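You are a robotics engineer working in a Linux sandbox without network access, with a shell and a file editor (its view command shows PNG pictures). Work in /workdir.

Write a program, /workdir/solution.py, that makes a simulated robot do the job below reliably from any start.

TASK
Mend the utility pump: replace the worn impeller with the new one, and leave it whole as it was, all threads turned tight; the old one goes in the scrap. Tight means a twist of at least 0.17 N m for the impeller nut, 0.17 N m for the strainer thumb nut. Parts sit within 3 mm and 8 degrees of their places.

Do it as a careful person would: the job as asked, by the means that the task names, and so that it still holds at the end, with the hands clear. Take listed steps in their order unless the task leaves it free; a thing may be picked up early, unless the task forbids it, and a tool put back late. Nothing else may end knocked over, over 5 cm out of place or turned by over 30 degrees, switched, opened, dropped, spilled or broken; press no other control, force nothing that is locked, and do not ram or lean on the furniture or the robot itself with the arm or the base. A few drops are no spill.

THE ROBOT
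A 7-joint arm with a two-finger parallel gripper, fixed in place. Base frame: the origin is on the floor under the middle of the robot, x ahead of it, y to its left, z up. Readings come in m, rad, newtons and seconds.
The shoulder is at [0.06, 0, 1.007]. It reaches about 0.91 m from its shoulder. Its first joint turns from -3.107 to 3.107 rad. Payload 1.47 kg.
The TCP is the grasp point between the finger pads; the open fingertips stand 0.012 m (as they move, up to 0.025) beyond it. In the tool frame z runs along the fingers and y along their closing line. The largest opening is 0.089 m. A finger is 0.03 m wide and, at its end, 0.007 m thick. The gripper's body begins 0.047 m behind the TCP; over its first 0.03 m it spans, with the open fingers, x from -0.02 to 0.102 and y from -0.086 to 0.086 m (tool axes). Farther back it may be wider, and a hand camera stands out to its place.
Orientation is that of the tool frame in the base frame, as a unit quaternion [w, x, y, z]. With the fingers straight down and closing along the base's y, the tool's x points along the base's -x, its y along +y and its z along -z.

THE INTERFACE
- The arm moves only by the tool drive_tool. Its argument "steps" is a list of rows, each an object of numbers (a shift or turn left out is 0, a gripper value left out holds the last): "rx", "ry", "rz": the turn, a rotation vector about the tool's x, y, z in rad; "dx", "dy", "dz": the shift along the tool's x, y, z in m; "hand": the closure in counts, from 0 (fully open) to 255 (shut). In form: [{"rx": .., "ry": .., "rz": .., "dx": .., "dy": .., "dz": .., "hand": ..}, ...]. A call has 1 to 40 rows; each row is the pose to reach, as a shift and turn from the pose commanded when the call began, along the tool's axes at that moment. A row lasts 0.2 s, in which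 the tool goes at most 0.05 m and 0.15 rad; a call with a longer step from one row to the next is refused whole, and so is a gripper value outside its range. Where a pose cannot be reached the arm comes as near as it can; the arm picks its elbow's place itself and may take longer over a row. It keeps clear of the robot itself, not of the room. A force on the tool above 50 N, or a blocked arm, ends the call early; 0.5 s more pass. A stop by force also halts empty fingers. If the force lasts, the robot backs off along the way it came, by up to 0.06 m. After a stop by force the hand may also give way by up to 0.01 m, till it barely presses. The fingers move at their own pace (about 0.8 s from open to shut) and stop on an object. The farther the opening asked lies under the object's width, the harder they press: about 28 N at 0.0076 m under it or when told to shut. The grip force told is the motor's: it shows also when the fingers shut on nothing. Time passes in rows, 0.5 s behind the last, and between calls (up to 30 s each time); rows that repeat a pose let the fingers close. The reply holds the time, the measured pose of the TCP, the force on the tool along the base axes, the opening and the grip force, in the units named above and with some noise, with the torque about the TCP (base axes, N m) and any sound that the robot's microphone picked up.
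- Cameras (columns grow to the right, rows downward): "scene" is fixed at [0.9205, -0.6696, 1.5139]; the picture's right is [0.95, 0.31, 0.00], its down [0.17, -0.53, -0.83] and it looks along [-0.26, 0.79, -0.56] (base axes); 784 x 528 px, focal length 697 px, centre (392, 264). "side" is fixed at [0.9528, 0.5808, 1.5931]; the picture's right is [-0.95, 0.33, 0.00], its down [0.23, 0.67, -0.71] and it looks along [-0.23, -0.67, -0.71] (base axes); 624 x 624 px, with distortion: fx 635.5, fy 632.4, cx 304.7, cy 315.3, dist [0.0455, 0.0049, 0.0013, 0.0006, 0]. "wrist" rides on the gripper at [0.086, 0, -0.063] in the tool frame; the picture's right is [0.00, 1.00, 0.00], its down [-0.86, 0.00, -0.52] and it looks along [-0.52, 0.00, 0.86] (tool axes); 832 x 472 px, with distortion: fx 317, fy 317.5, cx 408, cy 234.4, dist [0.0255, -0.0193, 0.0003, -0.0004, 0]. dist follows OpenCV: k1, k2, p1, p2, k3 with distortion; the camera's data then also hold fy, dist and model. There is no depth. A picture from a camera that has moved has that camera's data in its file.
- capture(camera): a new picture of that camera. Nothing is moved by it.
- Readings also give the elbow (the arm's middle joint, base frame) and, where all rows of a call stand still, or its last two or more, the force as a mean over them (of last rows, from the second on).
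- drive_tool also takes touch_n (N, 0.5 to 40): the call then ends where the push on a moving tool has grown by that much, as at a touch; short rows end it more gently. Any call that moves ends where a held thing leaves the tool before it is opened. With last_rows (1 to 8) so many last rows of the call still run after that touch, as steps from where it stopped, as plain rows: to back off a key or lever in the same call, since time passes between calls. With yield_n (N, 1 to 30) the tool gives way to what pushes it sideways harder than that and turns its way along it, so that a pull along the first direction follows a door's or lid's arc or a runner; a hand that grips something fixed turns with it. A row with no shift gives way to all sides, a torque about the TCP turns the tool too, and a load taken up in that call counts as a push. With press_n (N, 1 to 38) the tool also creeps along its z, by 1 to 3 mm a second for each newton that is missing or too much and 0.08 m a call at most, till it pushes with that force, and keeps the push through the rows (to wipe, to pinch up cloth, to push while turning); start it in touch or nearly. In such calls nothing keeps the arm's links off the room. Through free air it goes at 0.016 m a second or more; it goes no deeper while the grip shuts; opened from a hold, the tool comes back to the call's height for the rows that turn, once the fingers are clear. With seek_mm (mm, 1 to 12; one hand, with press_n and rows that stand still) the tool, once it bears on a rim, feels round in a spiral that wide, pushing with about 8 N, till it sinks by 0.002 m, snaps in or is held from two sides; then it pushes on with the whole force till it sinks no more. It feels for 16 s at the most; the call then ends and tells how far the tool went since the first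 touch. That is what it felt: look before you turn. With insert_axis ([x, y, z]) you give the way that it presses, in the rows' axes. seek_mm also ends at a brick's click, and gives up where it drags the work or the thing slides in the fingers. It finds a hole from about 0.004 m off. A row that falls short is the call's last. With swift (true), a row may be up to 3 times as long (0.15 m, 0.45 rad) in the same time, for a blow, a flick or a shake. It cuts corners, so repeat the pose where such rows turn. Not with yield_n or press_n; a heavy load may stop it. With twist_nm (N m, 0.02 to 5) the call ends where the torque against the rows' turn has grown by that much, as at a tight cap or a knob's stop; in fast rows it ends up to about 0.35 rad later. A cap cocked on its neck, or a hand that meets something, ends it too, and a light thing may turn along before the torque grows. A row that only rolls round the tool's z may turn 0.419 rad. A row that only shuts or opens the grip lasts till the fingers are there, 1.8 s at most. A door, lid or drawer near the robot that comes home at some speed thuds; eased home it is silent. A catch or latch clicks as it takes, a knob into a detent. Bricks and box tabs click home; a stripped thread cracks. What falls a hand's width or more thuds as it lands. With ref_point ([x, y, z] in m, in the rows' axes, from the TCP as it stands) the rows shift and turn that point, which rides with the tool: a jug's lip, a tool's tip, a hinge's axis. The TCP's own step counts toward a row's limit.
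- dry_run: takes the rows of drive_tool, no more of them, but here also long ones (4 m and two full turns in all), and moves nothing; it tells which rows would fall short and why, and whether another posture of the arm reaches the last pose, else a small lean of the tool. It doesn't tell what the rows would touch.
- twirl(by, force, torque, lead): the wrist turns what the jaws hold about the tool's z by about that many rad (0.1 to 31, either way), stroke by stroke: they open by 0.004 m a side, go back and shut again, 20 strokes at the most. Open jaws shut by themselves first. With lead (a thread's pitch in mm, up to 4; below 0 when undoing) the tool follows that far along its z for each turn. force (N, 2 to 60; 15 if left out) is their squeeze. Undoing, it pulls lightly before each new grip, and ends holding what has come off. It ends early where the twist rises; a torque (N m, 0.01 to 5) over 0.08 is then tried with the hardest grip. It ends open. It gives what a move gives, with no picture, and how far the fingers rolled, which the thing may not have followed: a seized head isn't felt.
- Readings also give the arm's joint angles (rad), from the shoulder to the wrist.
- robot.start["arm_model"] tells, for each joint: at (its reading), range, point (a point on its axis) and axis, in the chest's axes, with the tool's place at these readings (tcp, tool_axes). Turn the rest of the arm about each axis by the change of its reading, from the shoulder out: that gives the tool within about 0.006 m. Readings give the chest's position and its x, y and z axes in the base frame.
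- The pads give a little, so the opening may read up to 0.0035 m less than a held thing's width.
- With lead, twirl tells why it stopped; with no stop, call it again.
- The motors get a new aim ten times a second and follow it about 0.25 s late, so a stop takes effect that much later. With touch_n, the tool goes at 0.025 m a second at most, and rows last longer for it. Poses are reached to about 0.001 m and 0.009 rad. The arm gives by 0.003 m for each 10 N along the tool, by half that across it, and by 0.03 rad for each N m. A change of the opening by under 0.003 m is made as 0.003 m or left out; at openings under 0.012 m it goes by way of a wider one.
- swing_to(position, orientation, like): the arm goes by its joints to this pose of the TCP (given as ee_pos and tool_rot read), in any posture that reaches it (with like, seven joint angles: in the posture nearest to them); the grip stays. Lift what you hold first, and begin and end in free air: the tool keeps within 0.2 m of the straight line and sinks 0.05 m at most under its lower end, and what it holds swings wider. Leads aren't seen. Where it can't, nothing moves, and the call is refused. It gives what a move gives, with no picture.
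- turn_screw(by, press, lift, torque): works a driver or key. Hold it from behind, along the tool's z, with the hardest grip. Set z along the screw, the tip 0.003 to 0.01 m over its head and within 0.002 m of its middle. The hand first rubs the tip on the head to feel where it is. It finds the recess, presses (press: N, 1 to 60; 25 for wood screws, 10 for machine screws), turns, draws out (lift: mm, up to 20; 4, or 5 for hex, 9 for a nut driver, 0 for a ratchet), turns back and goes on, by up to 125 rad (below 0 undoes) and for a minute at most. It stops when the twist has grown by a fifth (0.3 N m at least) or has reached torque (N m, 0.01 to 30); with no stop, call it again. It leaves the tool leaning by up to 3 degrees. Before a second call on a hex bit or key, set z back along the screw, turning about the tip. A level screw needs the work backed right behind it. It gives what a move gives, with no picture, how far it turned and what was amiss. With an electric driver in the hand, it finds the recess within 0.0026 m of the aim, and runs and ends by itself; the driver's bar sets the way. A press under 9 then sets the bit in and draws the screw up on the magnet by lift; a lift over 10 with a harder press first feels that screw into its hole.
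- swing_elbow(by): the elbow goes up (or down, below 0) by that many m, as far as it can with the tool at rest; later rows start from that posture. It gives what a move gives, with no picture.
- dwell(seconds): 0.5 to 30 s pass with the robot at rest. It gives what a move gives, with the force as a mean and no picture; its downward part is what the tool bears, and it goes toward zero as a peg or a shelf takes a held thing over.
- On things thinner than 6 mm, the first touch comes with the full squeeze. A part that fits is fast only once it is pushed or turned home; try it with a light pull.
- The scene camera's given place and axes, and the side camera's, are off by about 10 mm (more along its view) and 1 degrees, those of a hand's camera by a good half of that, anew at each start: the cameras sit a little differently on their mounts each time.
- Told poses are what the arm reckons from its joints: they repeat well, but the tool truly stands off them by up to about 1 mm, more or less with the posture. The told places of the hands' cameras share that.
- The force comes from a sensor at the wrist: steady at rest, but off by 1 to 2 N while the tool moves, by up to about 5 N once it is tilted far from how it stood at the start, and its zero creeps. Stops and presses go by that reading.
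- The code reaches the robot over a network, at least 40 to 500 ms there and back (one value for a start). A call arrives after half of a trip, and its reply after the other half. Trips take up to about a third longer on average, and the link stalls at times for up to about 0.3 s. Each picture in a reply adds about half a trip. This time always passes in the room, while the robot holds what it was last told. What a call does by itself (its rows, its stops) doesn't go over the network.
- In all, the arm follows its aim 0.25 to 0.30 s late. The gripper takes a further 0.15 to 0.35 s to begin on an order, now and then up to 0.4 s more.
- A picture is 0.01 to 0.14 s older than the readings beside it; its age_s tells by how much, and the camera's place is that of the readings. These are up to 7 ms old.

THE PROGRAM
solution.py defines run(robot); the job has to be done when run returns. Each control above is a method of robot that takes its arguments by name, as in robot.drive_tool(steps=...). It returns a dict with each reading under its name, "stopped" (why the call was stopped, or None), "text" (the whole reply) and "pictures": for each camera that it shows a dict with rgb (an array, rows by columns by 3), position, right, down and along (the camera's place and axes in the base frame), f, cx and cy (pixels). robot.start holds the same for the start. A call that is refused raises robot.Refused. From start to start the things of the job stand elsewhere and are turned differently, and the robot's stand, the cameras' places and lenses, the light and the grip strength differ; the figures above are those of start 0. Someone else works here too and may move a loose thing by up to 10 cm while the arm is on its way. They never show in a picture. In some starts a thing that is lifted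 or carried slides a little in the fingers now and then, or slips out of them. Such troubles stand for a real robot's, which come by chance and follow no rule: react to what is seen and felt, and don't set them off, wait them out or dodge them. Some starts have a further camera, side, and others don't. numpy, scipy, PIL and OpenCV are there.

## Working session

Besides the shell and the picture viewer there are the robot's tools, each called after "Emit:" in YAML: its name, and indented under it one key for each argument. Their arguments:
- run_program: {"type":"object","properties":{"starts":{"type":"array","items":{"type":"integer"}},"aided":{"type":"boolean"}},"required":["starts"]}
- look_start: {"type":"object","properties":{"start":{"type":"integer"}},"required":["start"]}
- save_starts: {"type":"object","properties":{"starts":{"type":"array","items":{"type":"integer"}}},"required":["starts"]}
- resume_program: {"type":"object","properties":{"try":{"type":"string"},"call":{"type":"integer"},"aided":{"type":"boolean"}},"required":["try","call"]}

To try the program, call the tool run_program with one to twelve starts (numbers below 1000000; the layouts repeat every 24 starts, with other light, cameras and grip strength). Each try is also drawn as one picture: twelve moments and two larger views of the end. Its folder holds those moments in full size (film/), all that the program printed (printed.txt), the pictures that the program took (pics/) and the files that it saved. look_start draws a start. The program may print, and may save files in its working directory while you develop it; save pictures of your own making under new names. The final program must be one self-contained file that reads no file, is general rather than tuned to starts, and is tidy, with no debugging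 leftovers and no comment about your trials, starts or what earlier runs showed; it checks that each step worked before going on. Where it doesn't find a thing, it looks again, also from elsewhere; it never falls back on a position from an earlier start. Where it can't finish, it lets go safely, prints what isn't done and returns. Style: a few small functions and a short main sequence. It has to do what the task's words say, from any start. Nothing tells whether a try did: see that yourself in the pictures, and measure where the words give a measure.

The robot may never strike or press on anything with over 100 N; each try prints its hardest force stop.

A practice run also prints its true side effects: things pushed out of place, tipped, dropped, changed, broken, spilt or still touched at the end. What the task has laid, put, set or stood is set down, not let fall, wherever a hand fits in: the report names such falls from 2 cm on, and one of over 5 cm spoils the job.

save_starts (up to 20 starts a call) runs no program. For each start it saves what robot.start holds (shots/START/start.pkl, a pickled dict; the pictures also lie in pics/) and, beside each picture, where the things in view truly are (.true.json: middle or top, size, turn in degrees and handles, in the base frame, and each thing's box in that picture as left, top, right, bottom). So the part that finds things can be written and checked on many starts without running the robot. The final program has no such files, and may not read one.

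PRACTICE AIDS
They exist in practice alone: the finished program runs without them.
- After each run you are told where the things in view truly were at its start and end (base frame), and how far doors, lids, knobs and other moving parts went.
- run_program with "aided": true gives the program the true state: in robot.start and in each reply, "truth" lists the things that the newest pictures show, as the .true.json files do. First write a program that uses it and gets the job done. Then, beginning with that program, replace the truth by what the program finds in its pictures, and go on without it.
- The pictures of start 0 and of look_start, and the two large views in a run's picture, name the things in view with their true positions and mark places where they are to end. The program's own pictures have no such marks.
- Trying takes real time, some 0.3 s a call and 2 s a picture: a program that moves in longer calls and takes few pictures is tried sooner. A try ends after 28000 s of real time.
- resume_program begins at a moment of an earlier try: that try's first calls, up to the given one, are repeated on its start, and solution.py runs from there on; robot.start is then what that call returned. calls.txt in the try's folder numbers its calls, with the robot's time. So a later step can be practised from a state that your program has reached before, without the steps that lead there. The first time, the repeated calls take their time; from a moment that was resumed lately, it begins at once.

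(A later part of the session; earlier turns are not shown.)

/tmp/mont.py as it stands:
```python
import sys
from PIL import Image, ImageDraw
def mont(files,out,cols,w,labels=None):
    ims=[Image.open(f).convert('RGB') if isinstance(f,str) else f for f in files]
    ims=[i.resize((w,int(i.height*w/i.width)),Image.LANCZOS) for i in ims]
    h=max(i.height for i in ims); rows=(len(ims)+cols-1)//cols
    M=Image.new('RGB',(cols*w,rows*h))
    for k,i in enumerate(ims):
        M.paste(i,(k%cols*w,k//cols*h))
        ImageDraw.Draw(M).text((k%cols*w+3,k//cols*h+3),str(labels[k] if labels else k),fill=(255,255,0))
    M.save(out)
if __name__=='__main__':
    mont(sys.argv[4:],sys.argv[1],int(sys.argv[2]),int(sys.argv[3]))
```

View /tmp/a.png

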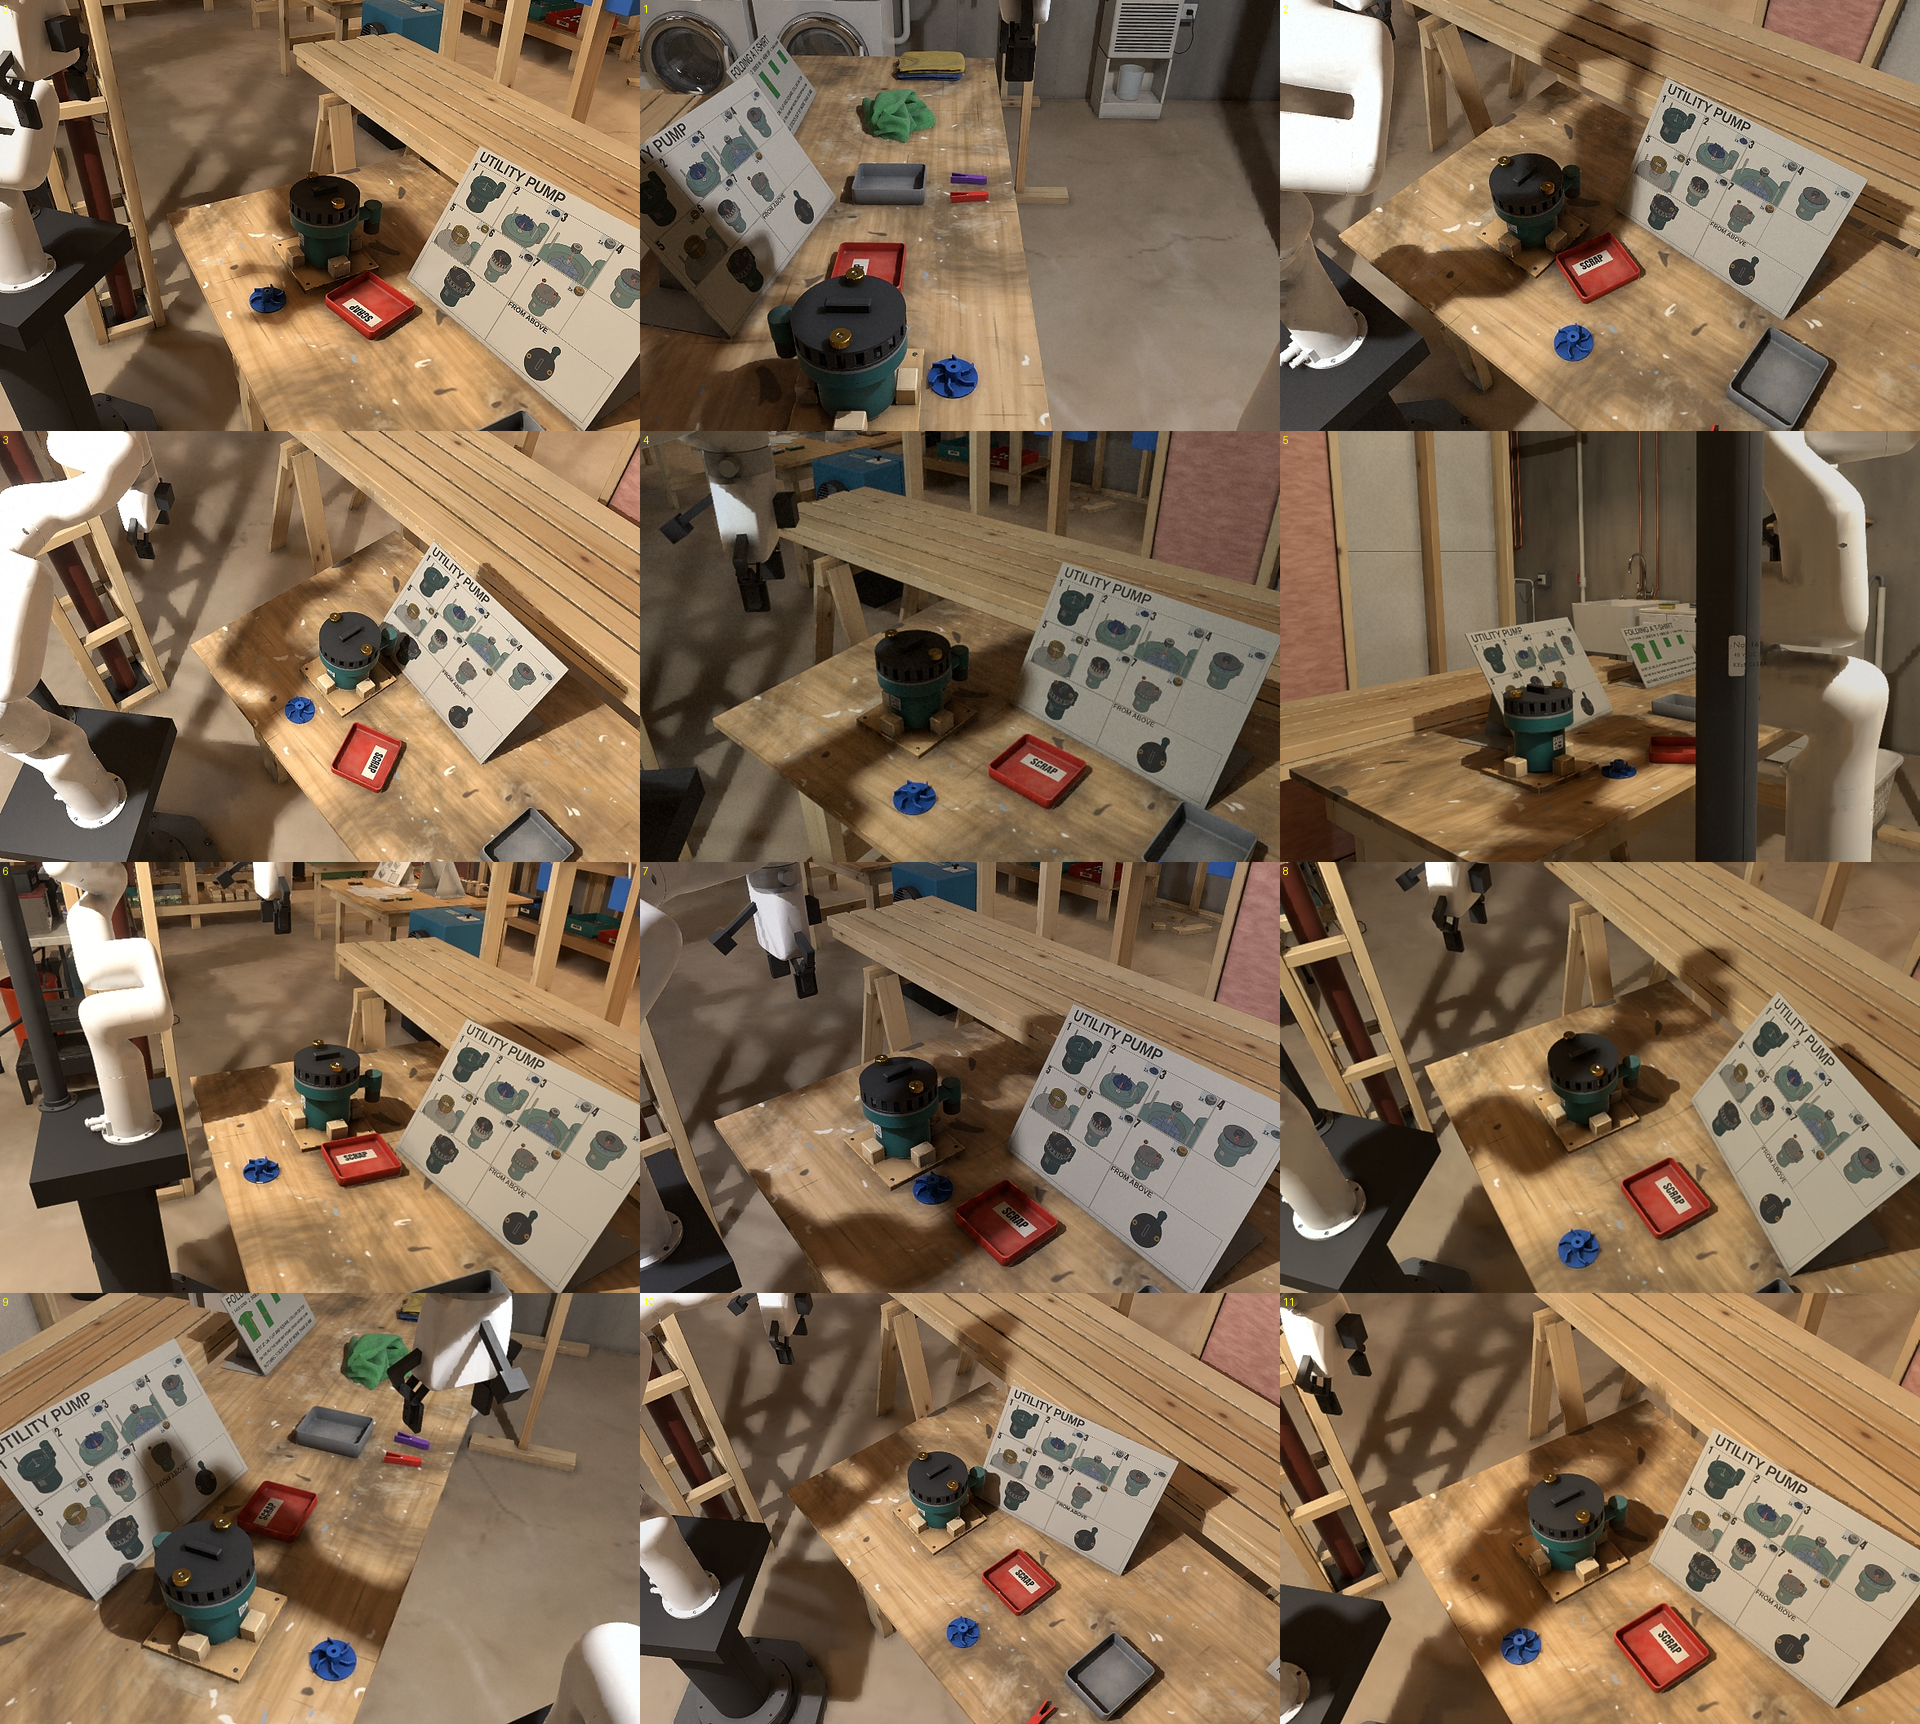

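View /tmp/b.png

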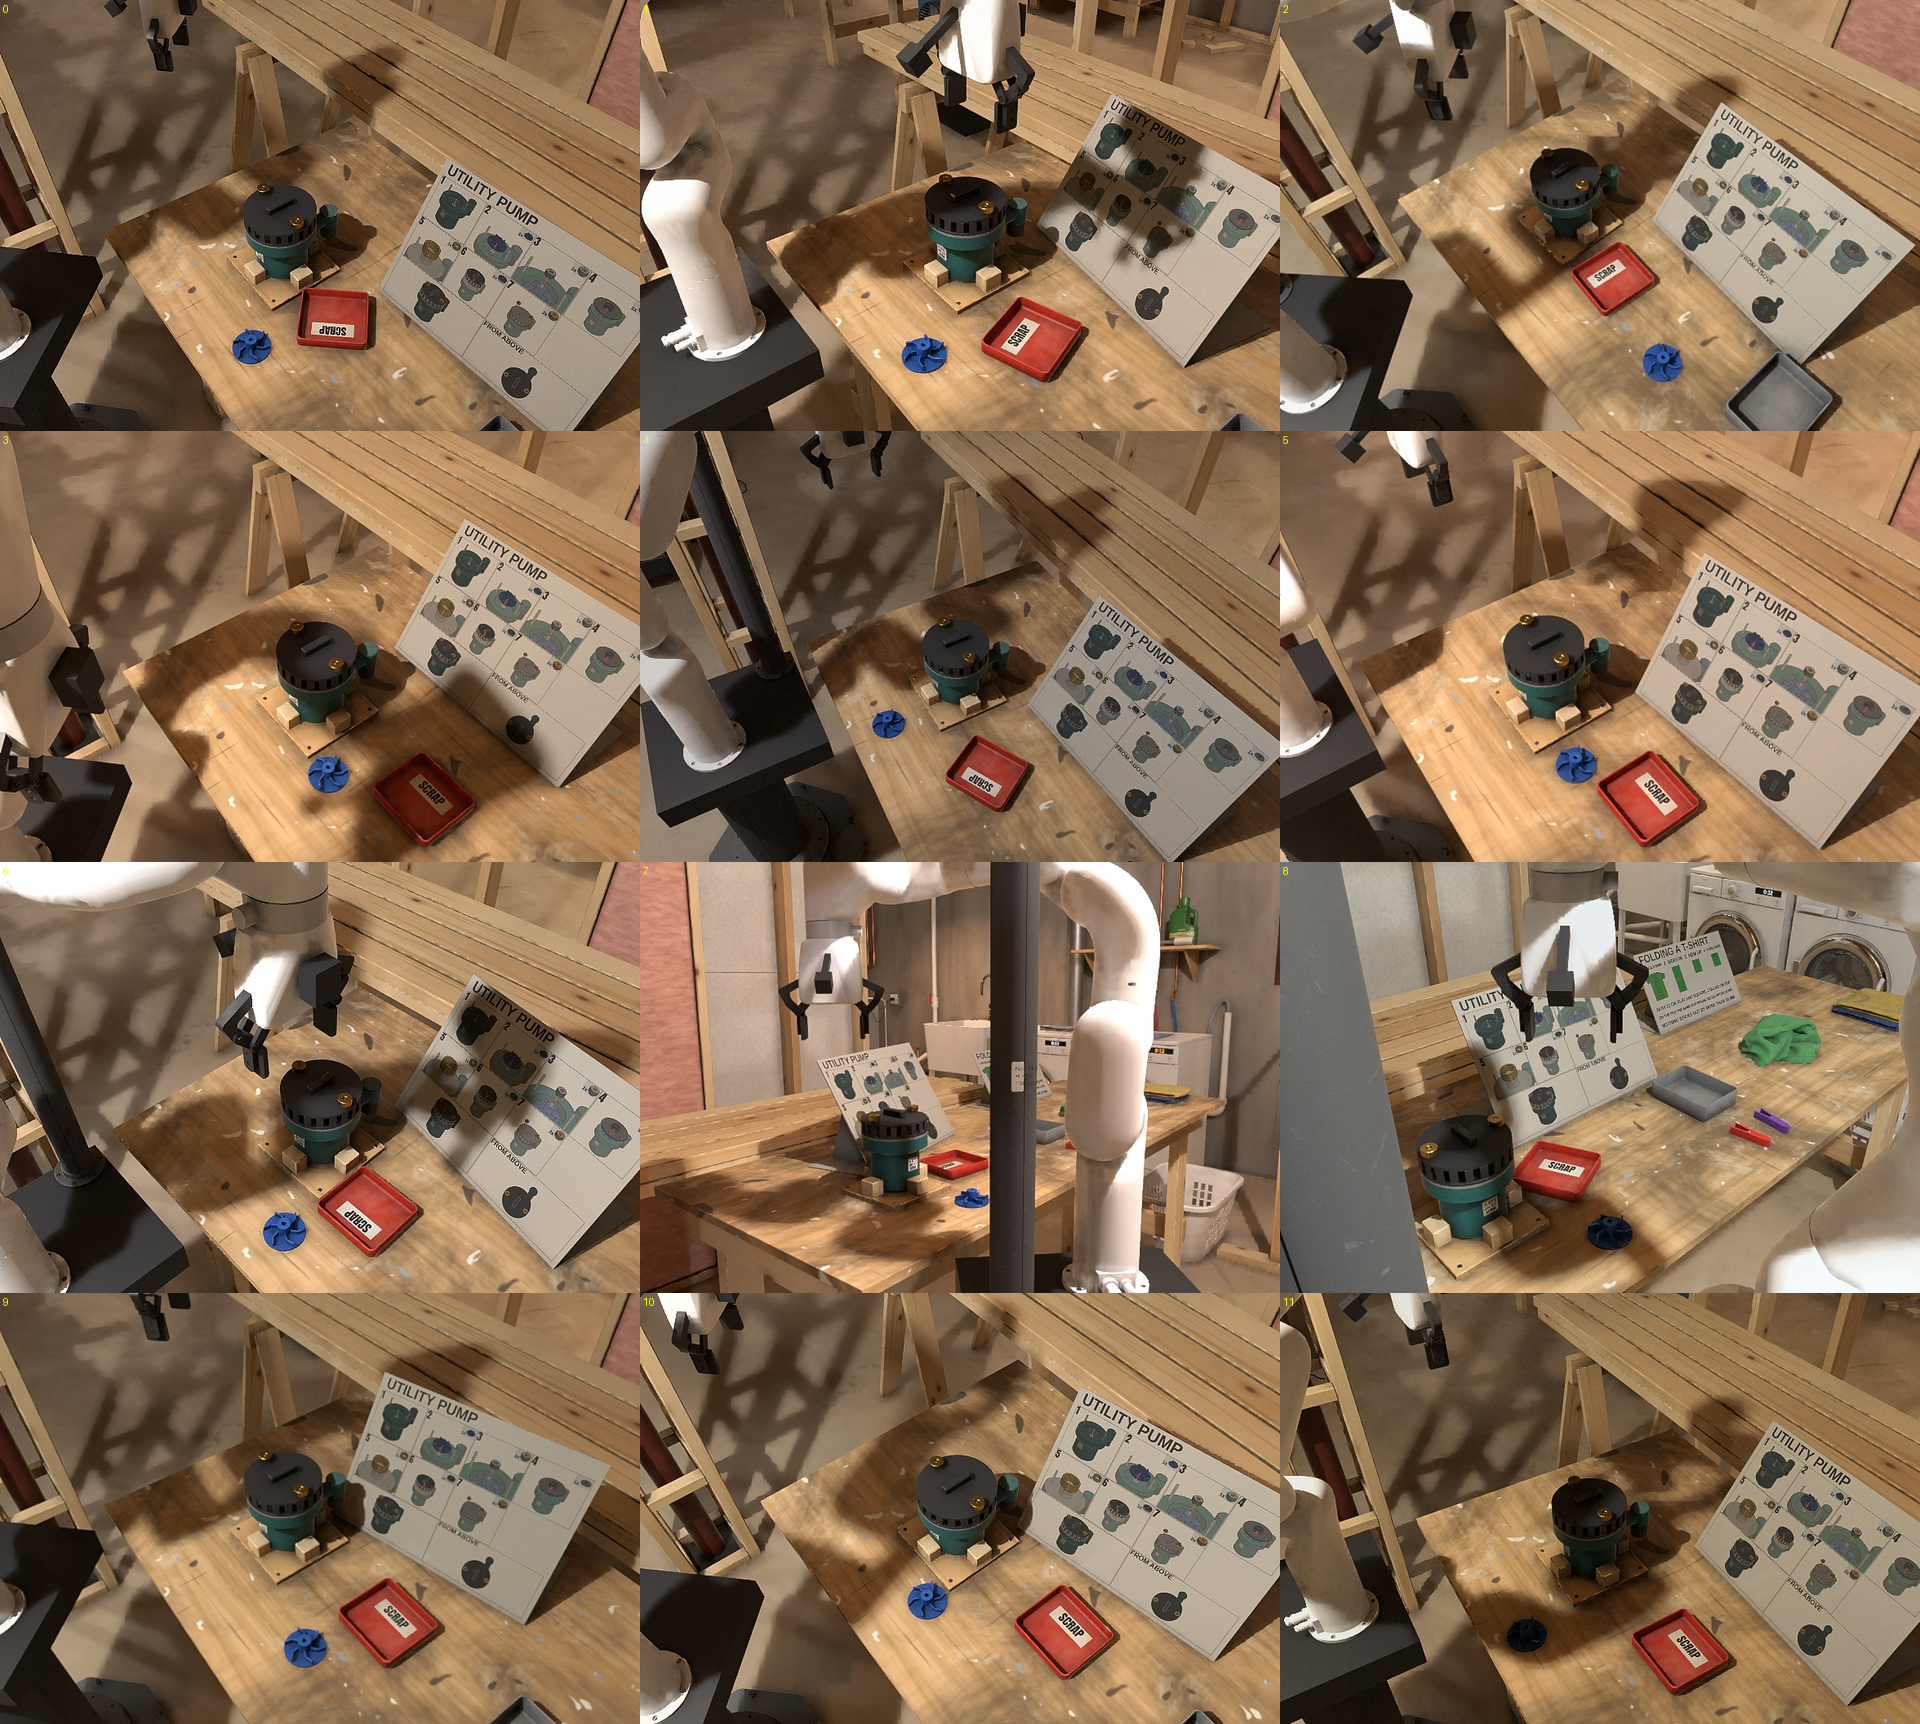

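```bash
mkdir -p /workdir/dev; cd /workdir/dev; cat > lib0.py <<'E'
import numpy as np, cv2, pickle, json
from scipy.spatial.transform import Rotation as Rot

def down(yaw):
    """fingers down, camera side (tool x) pointing to azimuth yaw"""
    c,s=np.cos(yaw),np.sin(yaw)
    return np.array([[c,s,0],[s,-c,0],[0,0,-1.]])
def counts(w): return float(np.clip(255*(1-w/0.089),0,255))
class Arm:
    def __init__(s,robot):
        s.robot=robot; s.n=0; s.take(robot.start)
    def take(s,r):
        s.r=r
        if 'ee_pos' in r:
            s.p=np.array(r['ee_pos']); q=r['tool_rot']; s.R=Rot.from_quat([q[1],q[2],q[3],q[0]]).as_matrix()
        if 'truth' in r: s.truth=r['truth']
        return r
    def show(s,tag=''):
        print('--',tag,s.r['text'].replace('\n',' | ').split('| elbow')[0], '| stopped',s.r['stopped'], '|', s.r['text'].split('chest axes')[-1][55:].replace('\n',' | '))
    def go(s,p=None,R=None,hand=None,step=0.045,turn=0.14,hold=0,**kw):
        p=s.p if p is None else np.asarray(p,float); R=s.R if R is None else R
        d=s.R.T@(p-s.p); w=Rot.from_matrix(s.R.T@R).as_rotvec()
        n=int(max(1,np.ceil(np.linalg.norm(d)/step),np.ceil(np.linalg.norm(w)/turn)))
        rows=[]
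        for k in list(range(1,n+1))+[n]*hold:
            a=k/n; row=dict(zip(('dx','dy','dz','rx','ry','rz'),map(float,[*(d*a),*(w*a)])))
            if hand is not None: row['hand']=hand
            rows.append(row)
        return s.take(s.robot.drive_tool(steps=rows,**kw))
    def grip(s,h,n=1): return s.take(s.robot.drive_tool(steps=[{'hand':h}]*n))
    def snap(s,name,cam='wrist'):
        r=s.robot.capture(camera=cam); pic=r['pictures'][cam]
        if 'truth' in r: s.truth=r['truth']
        pickle.dump(dict(pic=pic,p=s.p,R=s.R,truth=r.get('truth'),keys=list(r)),open(name+'.pkl','wb'))
        cv2.imwrite(name+'.png',pic['rgb'][...,::-1])
        return pic
E
cat > e1.py <<'E'
def run(robot):
    A=Arm(robot)
    print(robot.start.keys()); print(robot.start['truth'])
    c=np.array([0.629,0.247,0]); u=np.array([.7071,-.7071,0]); v=np.array([.7071,.7071,0]); z=np.array([0,0,1.])
    yaw=np.arctan2(-v[1],-v[0])
    A.go(c+1.05*z,down(yaw)); A.show(); print(A.r.keys(), A.r['pictures'].keys()); print(A.r['text'])
    A.snap('a1')
    A.go(c+0.97*z); A.show(); A.snap('a2')
    A.go(c+0.97*z,down(yaw-np.pi/2)); A.show(); A.snap('a3')
    A.go(c+1.08*z,down(yaw)); A.show()
    A.go(c+1.08*z+0.22*u+0.05*v); A.show(); A.snap('a4')
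    A.go(c+1.0*z+0.22*u+0.05*v,down(yaw)@Rot.from_rotvec([0,-0.2,0]).as_matrix()); A.show(); A.snap('a5')
    A.go(c+1.08*z+0.22*u+0.05*v,down(yaw))
    A.go(np.array([0.567,0.088,0.95]));A.go(np.array([0.567,0.088,0.82])); A.show(); A.snap('a6')
    for w in (0,50,100,150,200,230,255):
        A.grip(w); print(w,A.r['grip_width'],A.r['grip_force'],A.r['t'])
    A.snap('a7')
E
cat lib0.py e1.py > ../solution.py
```

```text
(no output)
```

Emit:
run_program:
  starts: [0]
  aided: true

```text
start 0: the program ran to its end; ended at 24 s after 23 calls; force stops 0; side effects: none; picture: runs/003_start0/film.png
truly, at the start (base frame, m): new impeller middle [0.567, 0.088, 0.753], turned 137.0 degrees; suction plate middle [0.629, 0.247, 0.881], turned -45.0 degrees; strainer foot middle [0.629, 0.247, 0.897], turned -45.0 degrees; strainer thumb nut middle [0.59, 0.287, 0.912], turned -45.0 degrees; strainer thumb nut middle [0.669, 0.208, 0.912], turned -45.0 degrees; scrap top [0.759, 0.129, 0.744], turned 149.0 degrees
truly, at the end (base frame, m): new impeller middle [0.567, 0.088, 0.753], turned 137.0 degrees; suction plate middle [0.629, 0.247, 0.881], turned -45.0 degrees; strainer foot middle [0.629, 0.247, 0.897], turned -45.0 degrees; strainer thumb nut middle [0.59, 0.287, 0.912], turned -45.0 degrees; strainer thumb nut middle [0.669, 0.208, 0.912], turned -45.0 degrees; scrap top [0.759, 0.129, 0.744], turned 149.0 degrees; scrap tray middle [0.759, 0.129, 0.752], turned 149.0 degrees
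ist_force', 'wrist_torque', 'grip_width', 'grip_force', 'joint angles', 'elbow', "joints allow a turn about the tool's z of", 'chest position', 'chest axes', 'truth', 'pictures']) dict_keys([])
t: 2.8
ee_pos: [0.6295, 0.2467, 1.0509]
tool_rot: [0.0, -0.383, 0.924, 0.0]
wrist_force: [-0.1, -1.1, 0.7]
wrist_torque: [0.1, -0.02, -0.02]
grip_width: 0.0889
grip_force: 0.1
joint angles: [-2.154, -0.855, 1.888, 0.979, 0.813, 1.742, 2.416]
elbow: [0.229, 0.1662, 1.1872]
joints allow a turn about the tool's z of: [0.698, -5.76]
chest position: [0.0001, -0.0002, 1.007]
chest axes: [[1.0, 0.0, 0.0001], [0.0, 1.0, 0.0001], [-0.0001, -0.0001, 1.0]]
--  t: 4.0 | ee_pos: [0.6284, 0.2479, 0.9695] | tool_rot: [0.0, -0.383, 0.924, -0.001] | wrist_force: [0.0, -0.2, 0.2] | wrist_torque: [0.04, 0.0, -0.01] | grip_width: 0.0889 | grip_force: 0.0 | joint angles: [-2.012, -0.908, 1.866, 1.258, 0.855, 1.543, 2.339]  | stopped None | 1.0]]
--  t: 6.3 | ee_pos: [0.6283, 0.2474, 0.9692] | tool_rot: [0.002, 0.039, 0.999, 0.0] | wrist_force: [0.2, -0.8, 0.3] | wrist_torque: [0.1, 0.02, 0.0] | grip_width: 0.0889 | grip_force: 0.1 | joint angles: [-2.058, -1.452, 1.117, 1.227, 1.609, 2.032, 3.06]  | stopped None | .0001, 1.0]]
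--  t: 8.5 | ee_pos: [0.6292, 0.2475, 1.0791] | tool_rot: [-0.001, -0.384, 0.923, -0.002] | wrist_force: [0.0, -0.2, -0.2] | wrist_torque: [0.04, 0.0, -0.01] | grip_width: 0.0889 | grip_force: 0.0 | joint angles: [-2.276, -1.171, 1.15, 0.77, 1.566, 2.143, 2.36]  | stopped None | 
--  t: 9.4 | ee_pos: [0.6548, 0.2293, 1.08] | tool_rot: [-0.002, -0.381, 0.925, 0.0] | wrist_force: [-0.2, -0.8, 0.1] | wrist_torque: [0.08, -0.05, -0.01] | grip_width: 0.0889 | grip_force: 0.0 | joint angles: [-2.553, -1.1, 1.265, 0.391, 1.656, 2.122, 2.506]  | stopped None | 001, -0.0001, 1.0]]
--  t: 11.0 | ee_pos: [0.6772, 0.2161, 1.0669] | tool_rot: [0.014, -0.384, 0.923, 0.007] | wrist_force: [-0.2, -0.6, -0.4] | wrist_torque: [0.07, -0.03, 0.0] | grip_width: 0.0889 | grip_force: 0.1 | joint angles: [-2.608, -1.124, 1.274, 0.375, 1.695, 2.07, 2.484]  | stopped None | 1.0]]
--  t: 15.1 | ee_pos: [0.567, 0.0874, 0.82] | tool_rot: [0.013, -0.384, 0.923, 0.007] | wrist_force: [0.2, -0.4, -0.1] | wrist_torque: [0.05, 0.02, 0.01] | grip_width: 0.0889 | grip_force: 0.1 | joint angles: [-1.843, -1.66, 1.367, 1.958, 1.607, 1.791, 1.709]  | stopped None | 1.0]]
0 0.0889 0.1 16.1
50 0.072 0.1 17.6
100 0.054 0.0 18.9
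150 0.0367 0.0 20.1
200 0.0187 0.0 21.3
230 0.0079 0.1 22.3
255 0.0 22.3 23.5
```

```bash
cd /workdir; ls runs/003_start0 runs/003_start0/*/ | head -60; head -c 1500 runs/003_start0/printed.txt; cat runs/003_start0/calls.txt | cut -c1-200 | head -8; R=runs/003_start0; python3 /tmp/mont.py /tmp/a.png 2 832 $R/a1.png $R/a2.png $R/a3.png $R/a5.png $R/a6.png $R/a7.png
```

```text
runs/003_start0:
a1.pkl
a1.png
a2.pkl
a2.png
a3.pkl
a3.png
a4.pkl
a4.png
a5.pkl
a5.png
a6.pkl
a6.png
a7.pkl
a7.png
calls.txt
film
film.png
pics
printed.txt
solution.py

runs/003_start0/film/:
00_0s.png
01_0s.png
02_6s.png
03_6s.png
04_12s.png
05_12s.png
06_18s.png
07_18s.png
08_24s.png
09_24s.png
10_24s.png
11_24s.png

runs/003_start0/pics/:
000_scene.json
000_scene.png
000_side.json
000_side.png
000_wrist.json
000_wrist.png
002_wrist.json
002_wrist.png
004_wrist.json
004_wrist.png
007_wrist.json
007_wrist.png
010_wrist.json
010_wrist.png
012_wrist.json
012_wrist.png
017_wrist.json
017_wrist.png
027_wrist.json
027_wrist.png
dict_keys(['stopped', 'text', 't', 'ee_pos', 'tool_rot', 'wrist_force', 'wrist_torque', 'grip_width', 'grip_force', 'joint angles', 'elbow', 'chest position', 'chest axes', 'truth', 'pictures', 'arm_model'])
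[{'name': 'new impeller', 'centre': [0.567, 0.088, 0.753], 'size': [0.067, 0.07, 0.026], 'yaw': 137.0, 'tilt': 0, 'foot_top_z': [0.74, 0.766]}, {'name': 'suction plate', 'centre': [0.629, 0.247, 0.881], 'size': [0.14, 0.14, 0.022], 'yaw': -45.0, 'tilt': 0, 'foot_top_z': [0.87, 0.892]}, {'name': 'strainer foot', 'centre': [0.629, 0.247, 0.897], 'size': [0.14, 0.14, 0.047], 'yaw': -45.0, 'tilt': 0, 'foot_top_z': [0.874, 0.921]}, {'name': 'strainer thumb nut', 'centre': [0.59, 0.287, 0.912], 'size': [0.022, 0.022, 0.014], 'yaw': -45.0, 'tilt': 0, 'foot_top_z': [0.905, 0.919]}, {'name': 'strainer thumb nut', 'centre': [0.669, 0.208, 0.912], 'size': [0.022, 0.022, 0.014], 'yaw': -45.0, 'tilt': 0, 'foot_top_z': [0.905, 0.919]}, {'name': 'scrap', 'top': [0.759, 0.129, 0.744], 'size': [0.12, 0.11], 'yaw': 149.0}]
--  t: 2.8 | ee_pos: [0.6295, 0.2467, 1.0509] | tool_rot: [0.0, -0.383, 0.924, 0.0] | wrist_force: [-0.1, -1.1, 0.7] | wrist_torque: [0.1, -0.02, -0.02] | grip_width: 0.0889 | grip_force: 0.1 | joint angles: [-2.154, -0.855, 1.888, 0.979, 0.813, 1.742, 2.416]  | stopped None | .0001, 1.0]]
dict_keys(['stopped', 'text', 't', 'ee_pos', 'tool_rot', 'wrist_force', 'wrist_torque', 'grip_width', 'grip_force', 'joint angles', 'elbow', "joints allow a turn about the tool's z of"1 2.8 s drive_tool
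2 2.9 s capture
3 4.0 s drive_tool
4 4.1 s capture
5 6.3 s drive_tool
6 6.4 s capture
7 8.5 s drive_tool
8 9.4 s drive_tool
```

View /tmp/a.png

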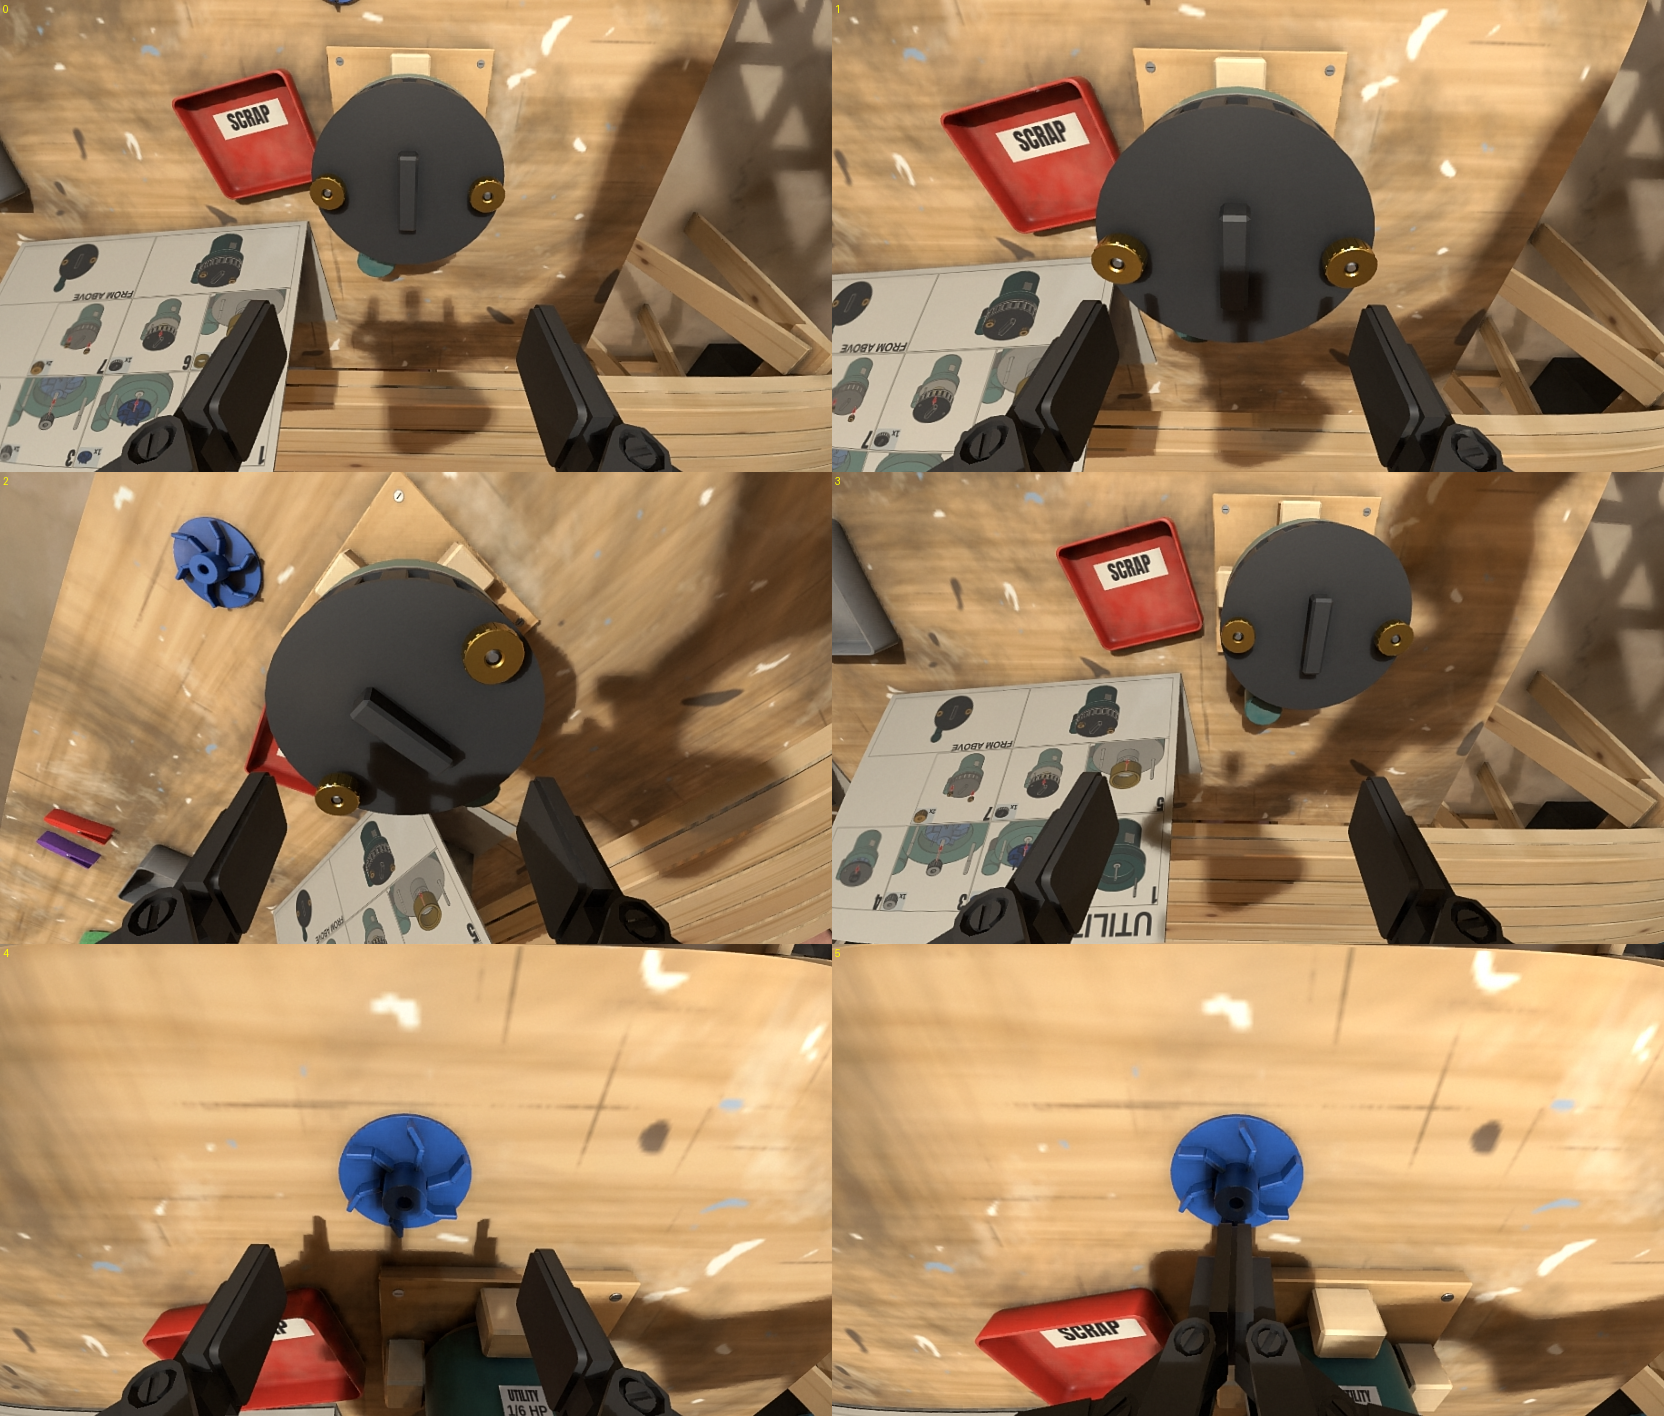

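```bash
cd /workdir/dev; python3 - <<'E'
s=open('lib0.py').read()
a=s.index("    def show"); b=s.index("    def go")
s=s[:a]+'''    def show(s,tag=''):
        L=[l for l in s.r['text'].split('\\n') if not l.startswith(('chest','elbow','tool_rot','truth'))]
        yaw=np.degrees(np.arctan2(s.R[1,0],s.R[0,0])); tilt=np.degrees(np.arccos(-s.R[2,2]))
        print('--',tag,'yaw %.1f tilt %.2f'%(yaw,tilt),' | '.join(L).replace("joints allow a turn about the tool's z of",'allow').replace('wrist_','').replace('joint angles','q'), '| STOP' if s.r['stopped'] else '',s.r['stopped'] or '')
    def tr(s,*names):
        for t in s.truth:
            if not names or any(n in t['name'] for n in names): print('     T',t['name'],t.get('centre',t.get('top')),t['size'],t['yaw'],t.get('tilt'),t.get('foot_top_z'),{k:v for k,v in t.items() if k not in('name','centre','top','size','yaw','tilt','foot_top_z','box')} or '')
'''+s[b:]
open('lib0.py','w').write(s)
E
cat > e2.py <<'E'
def run(robot):
    A=Arm(robot)
    c=np.array([0.52,-0.12,0]); u=np.array([0,-1.,0]); v=np.array([1.,0,0]); z=np.array([0,0,1.])
    yaw=np.radians(180)
    q=c-0.2*u
    A.go(q+1.0*z,down(yaw)); A.go(q+0.79*z,down(yaw)); A.show()
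    for w in (0.089,0.07,0.05,0.035,0.022,0.01):
        A.grip(counts(w)); A.go(q+0.75*z,down(yaw),touch_n=3); A.show(w); A.go(q+0.775*z,down(yaw))
    A.go(q+1.0*z,down(yaw),hand=counts(0.036))
    A.go(q+1.0*z,down(np.radians(270)));A.show()
    n=c-0.056*u
    A.go(n+1.0*z,down(np.radians(270))); A.go(n+0.95*z,down(np.radians(270)));A.show(); A.snap('b0')
    A.go(n+0.931*z,down(np.radians(270)),touch_n=4);A.show(); A.snap('b1')
    for k in range(4):
        A.take(robot.twirl(by=-12,lead=-1.0,force=25)); A.show('twirl'); A.snap('b2_%d'%k); A.tr('nut')
        if A.r['grip_force']>3: break
    A.go(A.p+0.03*z); A.show(); A.snap('b3'); A.tr('nut')
E
cat lib0.py e2.py > ../solution.py
```

```text
(no output)
```

Emit:
run_program:
  starts: [23]
  aided: true

```text
start 23: the program ran to its end; ended at 44 s after 31 calls; force stops 0; side effects: none; picture: runs/004_start23/film.png
truly, at the start (base frame, m): new impeller middle [0.331, -0.217, 0.753], turned 21.0 degrees; suction plate middle [0.52, -0.12, 0.881], turned -90.0 degrees; strainer foot middle [0.52, -0.12, 0.897], turned -90.0 degrees; strainer thumb nut middle [0.52, -0.064, 0.912], turned -90.0 degrees; strainer thumb nut middle [0.52, -0.176, 0.912], turned -90.0 degrees; scrap top [0.54, -0.39, 0.744], turned -90.0 degrees
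truly, at the end (base frame, m): new impeller middle [0.331, -0.217, 0.753], turned 21.0 degrees; suction plate middle [0.52, -0.12, 0.881], turned -90.0 degrees; strainer foot middle [0.52, -0.12, 0.897], turned -90.0 degrees; strainer thumb nut middle [0.52, -0.064, 0.912], turned -90.0 degrees; strainer thumb nut middle [0.52, -0.176, 0.912], turned -90.0 degrees; scrap top [0.54, -0.39, 0.744], turned -90.0 degrees
059, 0.545, -3.012] | allow: [6.283, -0.873] | stopped in row 1: the force on the tool changed by as much as was asked; the commanded pose now lies on the row's line, as far along as the tool got | STOP stopped in row 1: the force on the tool changed by as much as was asked; the commanded pose now lies on the row's line, as far along as the tool got
--  yaw -121.7 tilt 0.34 t: 35.6 | ee_pos: [0.52, 0.0799, 0.9999] | force: [-0.2, 0.0, -0.2] | torque: [0.0, -0.02, -0.02] | grip_width: 0.036 | grip_force: 0.1 | q: [2.461, -1.749, -0.757, 1.84, -1.536, 2.396, -3.06] | out of reach, approached as far as the arm can: row 9 (row 9: joint 7 at its end (1 is at the shoulder); short by 0.0 m and 0.157 rad) | allow: [6.109, 0.0]  
--  yaw -121.7 tilt 0.26 t: 37.6 | ee_pos: [0.5198, 0.0803, 1.0001] | force: [-0.1, 0.0, -0.2] | torque: [0.01, -0.01, -0.01] | grip_width: 0.036 | grip_force: 0.1 | q: [2.461, -1.745, -0.759, 1.84, -1.534, 2.396, -3.058] | out of reach, approached as far as the arm can: row 1 (row 1: joint 7 at its end (1 is at the shoulder); short by 0.038 m and 0.14 rad) | allow: [6.109, 0.0]  
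--  yaw -121.7 tilt 0.26 t: 39.0 | ee_pos: [0.5198, 0.0803, 1.0001] | force: [0.0, 0.0, -0.1] | torque: [-0.01, 0.0, -0.01] | grip_width: 0.036 | grip_force: 0.0 | q: [2.461, -1.745, -0.759, 1.84, -1.534, 2.396, -3.058] | out of reach, approached as far as the arm can: row 1 (row 1: joint 7 at its end (1 is at the shoulder); short by 0.04 m and 0.14 rad) | allow: [6.109, 0.0]  
-- twirl yaw -121.7 tilt 0.26 t: 42.4 | ee_pos: [0.5198, 0.0803, 1.0001] | force: [0.0, 0.0, -0.2] | mean force: [-0.07, -0.01, -0.21] | torque: [0.0, 0.0, -0.01] | grip_width: 0.0 | grip_force: 22.4 | q: [2.461, -1.745, -0.759, 1.84, -1.534, 2.396, -3.058] | fingers rolled: 0.0 | strokes: 0 | stopped: the jaws are shut, and hold nothing | STOP the jaws are shut, and hold nothing
     T strainer thumb nut [0.52, -0.064, 0.912] [0.022, 0.022, 0.014] -90.0 0 [0.905, 0.919] 
     T strainer thumb nut [0.52, -0.176, 0.912] [0.022, 0.022, 0.014] -90.0 0 [0.905, 0.919] 
--  yaw -121.7 tilt 0.26 t: 43.8 | ee_pos: [0.5197, 0.0803, 1.0306] | force: [0.4, 0.3, -0.1] | torque: [-0.05, 0.06, -0.01] | grip_width: 0.0 | grip_force: 22.7 | q: [2.482, -1.663, -0.735, 1.765, -1.489, 2.407, -3.058] | allow: [6.283, 0.0]  
     T strainer thumb nut [0.52, -0.064, 0.912] [0.022, 0.022, 0.014] -90.0 0 [0.905, 0.919] 
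     T strainer thumb nut [0.52, -0.176, 0.912] [0.022, 0.022, 0.014] -90.0 0 [0.905, 0.919]
```

```bash
cd /workdir; cut -c1-260 runs/004_start23/printed.txt | head -8; python3 - <<'E'
import pickle,numpy as np
np.set_printoptions(precision=2,suppress=True,linewidth=200)
for s in range(24):
    d=pickle.load(open(f'shots/{s}/start.pkl','rb')); print(s,np.array(d['joint angles']),d['elbow'], d['pictures']['scene']['position'], d['pictures']['side']['position'],d['pictures']['wrist']['f'], d['pictures']['wrist']['rgb'].shape)
E
```

```text
--  yaw -179.9 tilt 0.16 t: 4.0 | ee_pos: [0.5209, 0.0808, 0.7905] | force: [0.3, 0.7, 0.4] | torque: [-0.1, 0.03, 0.0] | grip_width: 0.0888 | grip_force: 0.0 | q: [0.433, 0.293, -0.258, 2.246, 0.126, 0.616, -3.06] | allow: [6.283, 0.0]  
-- 0.089 yaw 180.0 tilt 0.00 t: 7.7 | ee_pos: [0.52, 0.0803, 0.752] | force: [-0.5, 0.0, 0.7] | torque: [-0.01, -0.06, 0.0] | grip_width: 0.0888 | grip_force: 0.3 | q: [0.36, 0.382, -0.178, 2.255, 0.136, 0.515, -3.067] | allow: [6.283, -0.873] | stopped in row
-- 0.07 yaw 180.0 tilt 0.00 t: 12.1 | ee_pos: [0.5206, 0.0801, 0.7587] | force: [-0.5, -0.1, 1.1] | torque: [0.0, -0.04, 0.0] | grip_width: 0.0701 | grip_force: 0.1 | q: [0.29, 0.363, -0.113, 2.253, 0.08, 0.529, -3.028] | allow: [6.283, -0.873] | stopped in ro
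-- 0.05 yaw 180.0 tilt 0.00 t: 16.2 | ee_pos: [0.5201, 0.0806, 0.7626] | force: [-0.1, 0.2, 0.9] | torque: [-0.03, -0.01, -0.01] | grip_width: 0.0499 | grip_force: 0.1 | q: [0.283, 0.351, -0.106, 2.255, 0.072, 0.538, -3.021] | allow: [6.283, -0.873] | stopped 
-- 0.035 yaw 180.0 tilt 0.11 t: 20.2 | ee_pos: [0.5197, 0.0798, 0.7645] | force: [-0.2, 0.1, 0.3] | torque: [-0.01, -0.05, -0.01] | grip_width: 0.0348 | grip_force: 0.0 | q: [0.276, 0.346, -0.101, 2.257, 0.066, 0.543, -3.019] | allow: [6.283, -0.873] | stopped
-- 0.022 yaw 180.0 tilt 0.00 t: 24.1 | ee_pos: [0.5195, 0.0804, 0.7651] | force: [-0.2, -0.5, 0.4] | torque: [0.03, -0.03, 0.0] | grip_width: 0.0221 | grip_force: 0.2 | q: [0.272, 0.344, -0.096, 2.258, 0.063, 0.543, -3.014] | allow: [6.283, -0.873] | stopped i
-- 0.01 yaw 180.0 tilt 0.11 t: 28.0 | ee_pos: [0.5196, 0.0799, 0.7651] | force: [-0.9, 0.0, 0.5] | torque: [-0.02, -0.07, 0.0] | grip_width: 0.0101 | grip_force: 0.1 | q: [0.265, 0.344, -0.091, 2.257, 0.059, 0.545, -3.012] | allow: [6.283, -0.873] | stopped in
--  yaw -121.7 tilt 0.34 t: 35.6 | ee_pos: [0.52, 0.0799, 0.9999] | force: [-0.2, 0.0, -0.2] | torque: [0.0, -0.02, -0.02] | grip_width: 0.036 | grip_force: 0.1 | q: [2.461, -1.749, -0.757, 1.84, -1.536, 2.396, -3.06] | out of reach, approached as far as the a
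0 [-1.46 -0.7   0.63  1.81  0.41  1.9   2.33] [0.0739, 0.1588, 1.258] [ 0.92 -0.67  1.51] [0.95 0.58 1.59] 317.0 (472, 832, 3)
1 [-0.93 -0.04 -0.01  1.47  0.    1.71  2.2 ] [0.0839, -0.033, 1.3019] [0.39 0.31 1.39] [-0.26 -1.18  1.56] 317.0 (472, 832, 3)
2 [ 1.6  -0.69 -0.73  1.77 -0.46  1.89 -2.29] [0.099, -0.155, 1.2579] [-0.03 -0.69  1.66] [0.07 0.3  1.65] 317.0 (472, 832, 3)
3 [ 1.29 -0.22  0.01  1.7   0.    1.66 -1.85] [0.0561, -0.012, 1.304] [ 0.6  -0.41  1.96] [0.29 1.23 1.69] 317.0 (472, 832, 3)
4 [ 1.23 -0.6  -0.6   1.97 -0.33  1.69 -2.46] [0.0438, -0.132, 1.273] [ 0.58 -0.61  1.47] [-0.03  0.38  1.46] 317.0 (472, 832, 3)
5 [-0.88 -0.22  0.48  1.7   0.1   1.63  2.73] [0.0669, 0.0299, 1.3031] [-0.58  0.32  1.17] [ 0.94 -0.96  2.12] 317.0 (472, 832, 3)
6 [-1.48 -0.74  0.73  1.79  0.5   1.9   2.43] [0.0789, 0.1711, 1.2499] [ 0.13 -1.07  1.42] [-0.27  0.15  1.42] 317.0 (472, 832, 3)
7 [ 1.25 -0.81 -0.75  2.08 -0.52  1.7  -2.53] [0.0351, -0.1879, 1.236] [ 0.07 -0.82  1.47] [-0.29 -1.32  1.91] 317.0 (472, 832, 3)
8 [ 1.1  -0.18  0.02  1.74  0.    1.57 -2.02] [0.0589, 0.001, 1.3051] [ 0.68 -0.38  1.61] [-0.03  0.72  1.44] 317.0 (472, 832, 3)
9 [ 1.21 -0.76 -0.72  2.01 -0.48  1.74 -2.58] [0.0319, -0.174, 1.247] [-0.1   0.39  1.5 ] [ 0.49 -0.77  1.73] 317.0 (472, 832, 3)
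10 [ 0.98 -0.1   0.01  1.52  0.    1.72 -2.15] [0.0728, 0.0199, 1.3041] [ 0.74 -0.62  1.93] [1.13 0.32 1.67] 317.0 (472, 832, 3)
11 [ 1.25 -0.38  0.    1.89  0.    1.64 -1.89] [0.0409, -0.0569, 1.2981] [ 0.68 -0.32  1.72] [ 0.83 -0.74  2.32] 317.0 (472, 832, 3)
12 [ 0.99  0.09  0.    1.49 -0.    1.56 -2.15] [0.104, 0.067, 1.2938] [ 0.74 -0.56  1.69] [ 0.89 -1.05  2.23] 317.0 (472, 832, 3)
13 [-0.56 -0.17 -0.13  1.69 -0.02  1.62  2.45] [0.057, -0.0061, 1.3051] [-0.05 -0.78  1.44] [0.01 0.33 1.44] 317.0 (472, 832, 3)
14 [ 0.78 -0.18  0.01  1.64  0.    1.68 -2.35] [0.0591, -0.001, 1.305] [ 0.62 -0.31  1.65] [0.32 0.6  1.65] 317.0 (472, 832, 3)
15 [-1.51 -0.92  0.55  1.85  0.5   2.08  2.24] [0.0762, 0.2081, 1.219] [ 0.59 -0.32  1.65] [-0.02  0.36  1.64] 317.0 (472, 832, 3)
16 [ 1.86 -0.    0.03  1.41  0.    1.74 -1.25] [0.0441, 0.0493, 1.2999] [0.83 0.16 1.71] [ 1.28 -0.01  2.28] 317.0 (472, 832, 3)
17 [-1.48 -0.74  0.73  1.85  0.49  1.86  2.4 ] [0.0789, 0.173, 1.249] [ 0.13 -0.85  1.63] [0.07 0.09 1.63] 317.0 (472, 832, 3)
18 [ 0.91 -0.09  0.01  1.46  0.    1.77 -2.23] [0.0761, 0.0221, 1.3031] [0.69 0.03 1.59] [-0.38  0.11  1.86] 317.0 (472, 832, 3)
19 [ 1.1  -0.06  0.01  1.71  0.    1.49 -2.04] [0.0751, 0.0299, 1.303] [-0.77  0.29  1.19] [ 0.66 -0.6   1.93] 317.0 (472, 832, 3)
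20 [ 1.37 -0.51 -0.68  1.92 -0.32  1.63 -2.41] [0.0709, -0.1131, 1.2819] [-0.23  0.09  1.41] [ 0.81 -0.65  1.43] 317.0 (472, 832, 3)
21 [ 0.65 -0.07 -0.02  1.45 -0.    1.75 -2.5 ] [0.0872, 0.019, 1.3029] [ 0.74 -0.48  1.58] [ 0.88 -0.99  2.11] 317.0 (472, 832, 3)
22 [ 1.24 -0.25  0.01  1.73  0.    1.66 -1.89] [0.0528, -0.019, 1.3041] [ 0.61 -0.28  1.72] [-0.26  0.06  1.44] 317.0 (472, 832, 3)
23 [ 1.06 -0.75 -0.46  1.88 -0.33  1.94 -2.55] [-0.001, -0.156, 1.253] [ 0.1  -0.85  1.6 ] [0.2  0.36 1.6 ] 317.0 (472, 832, 3)
```

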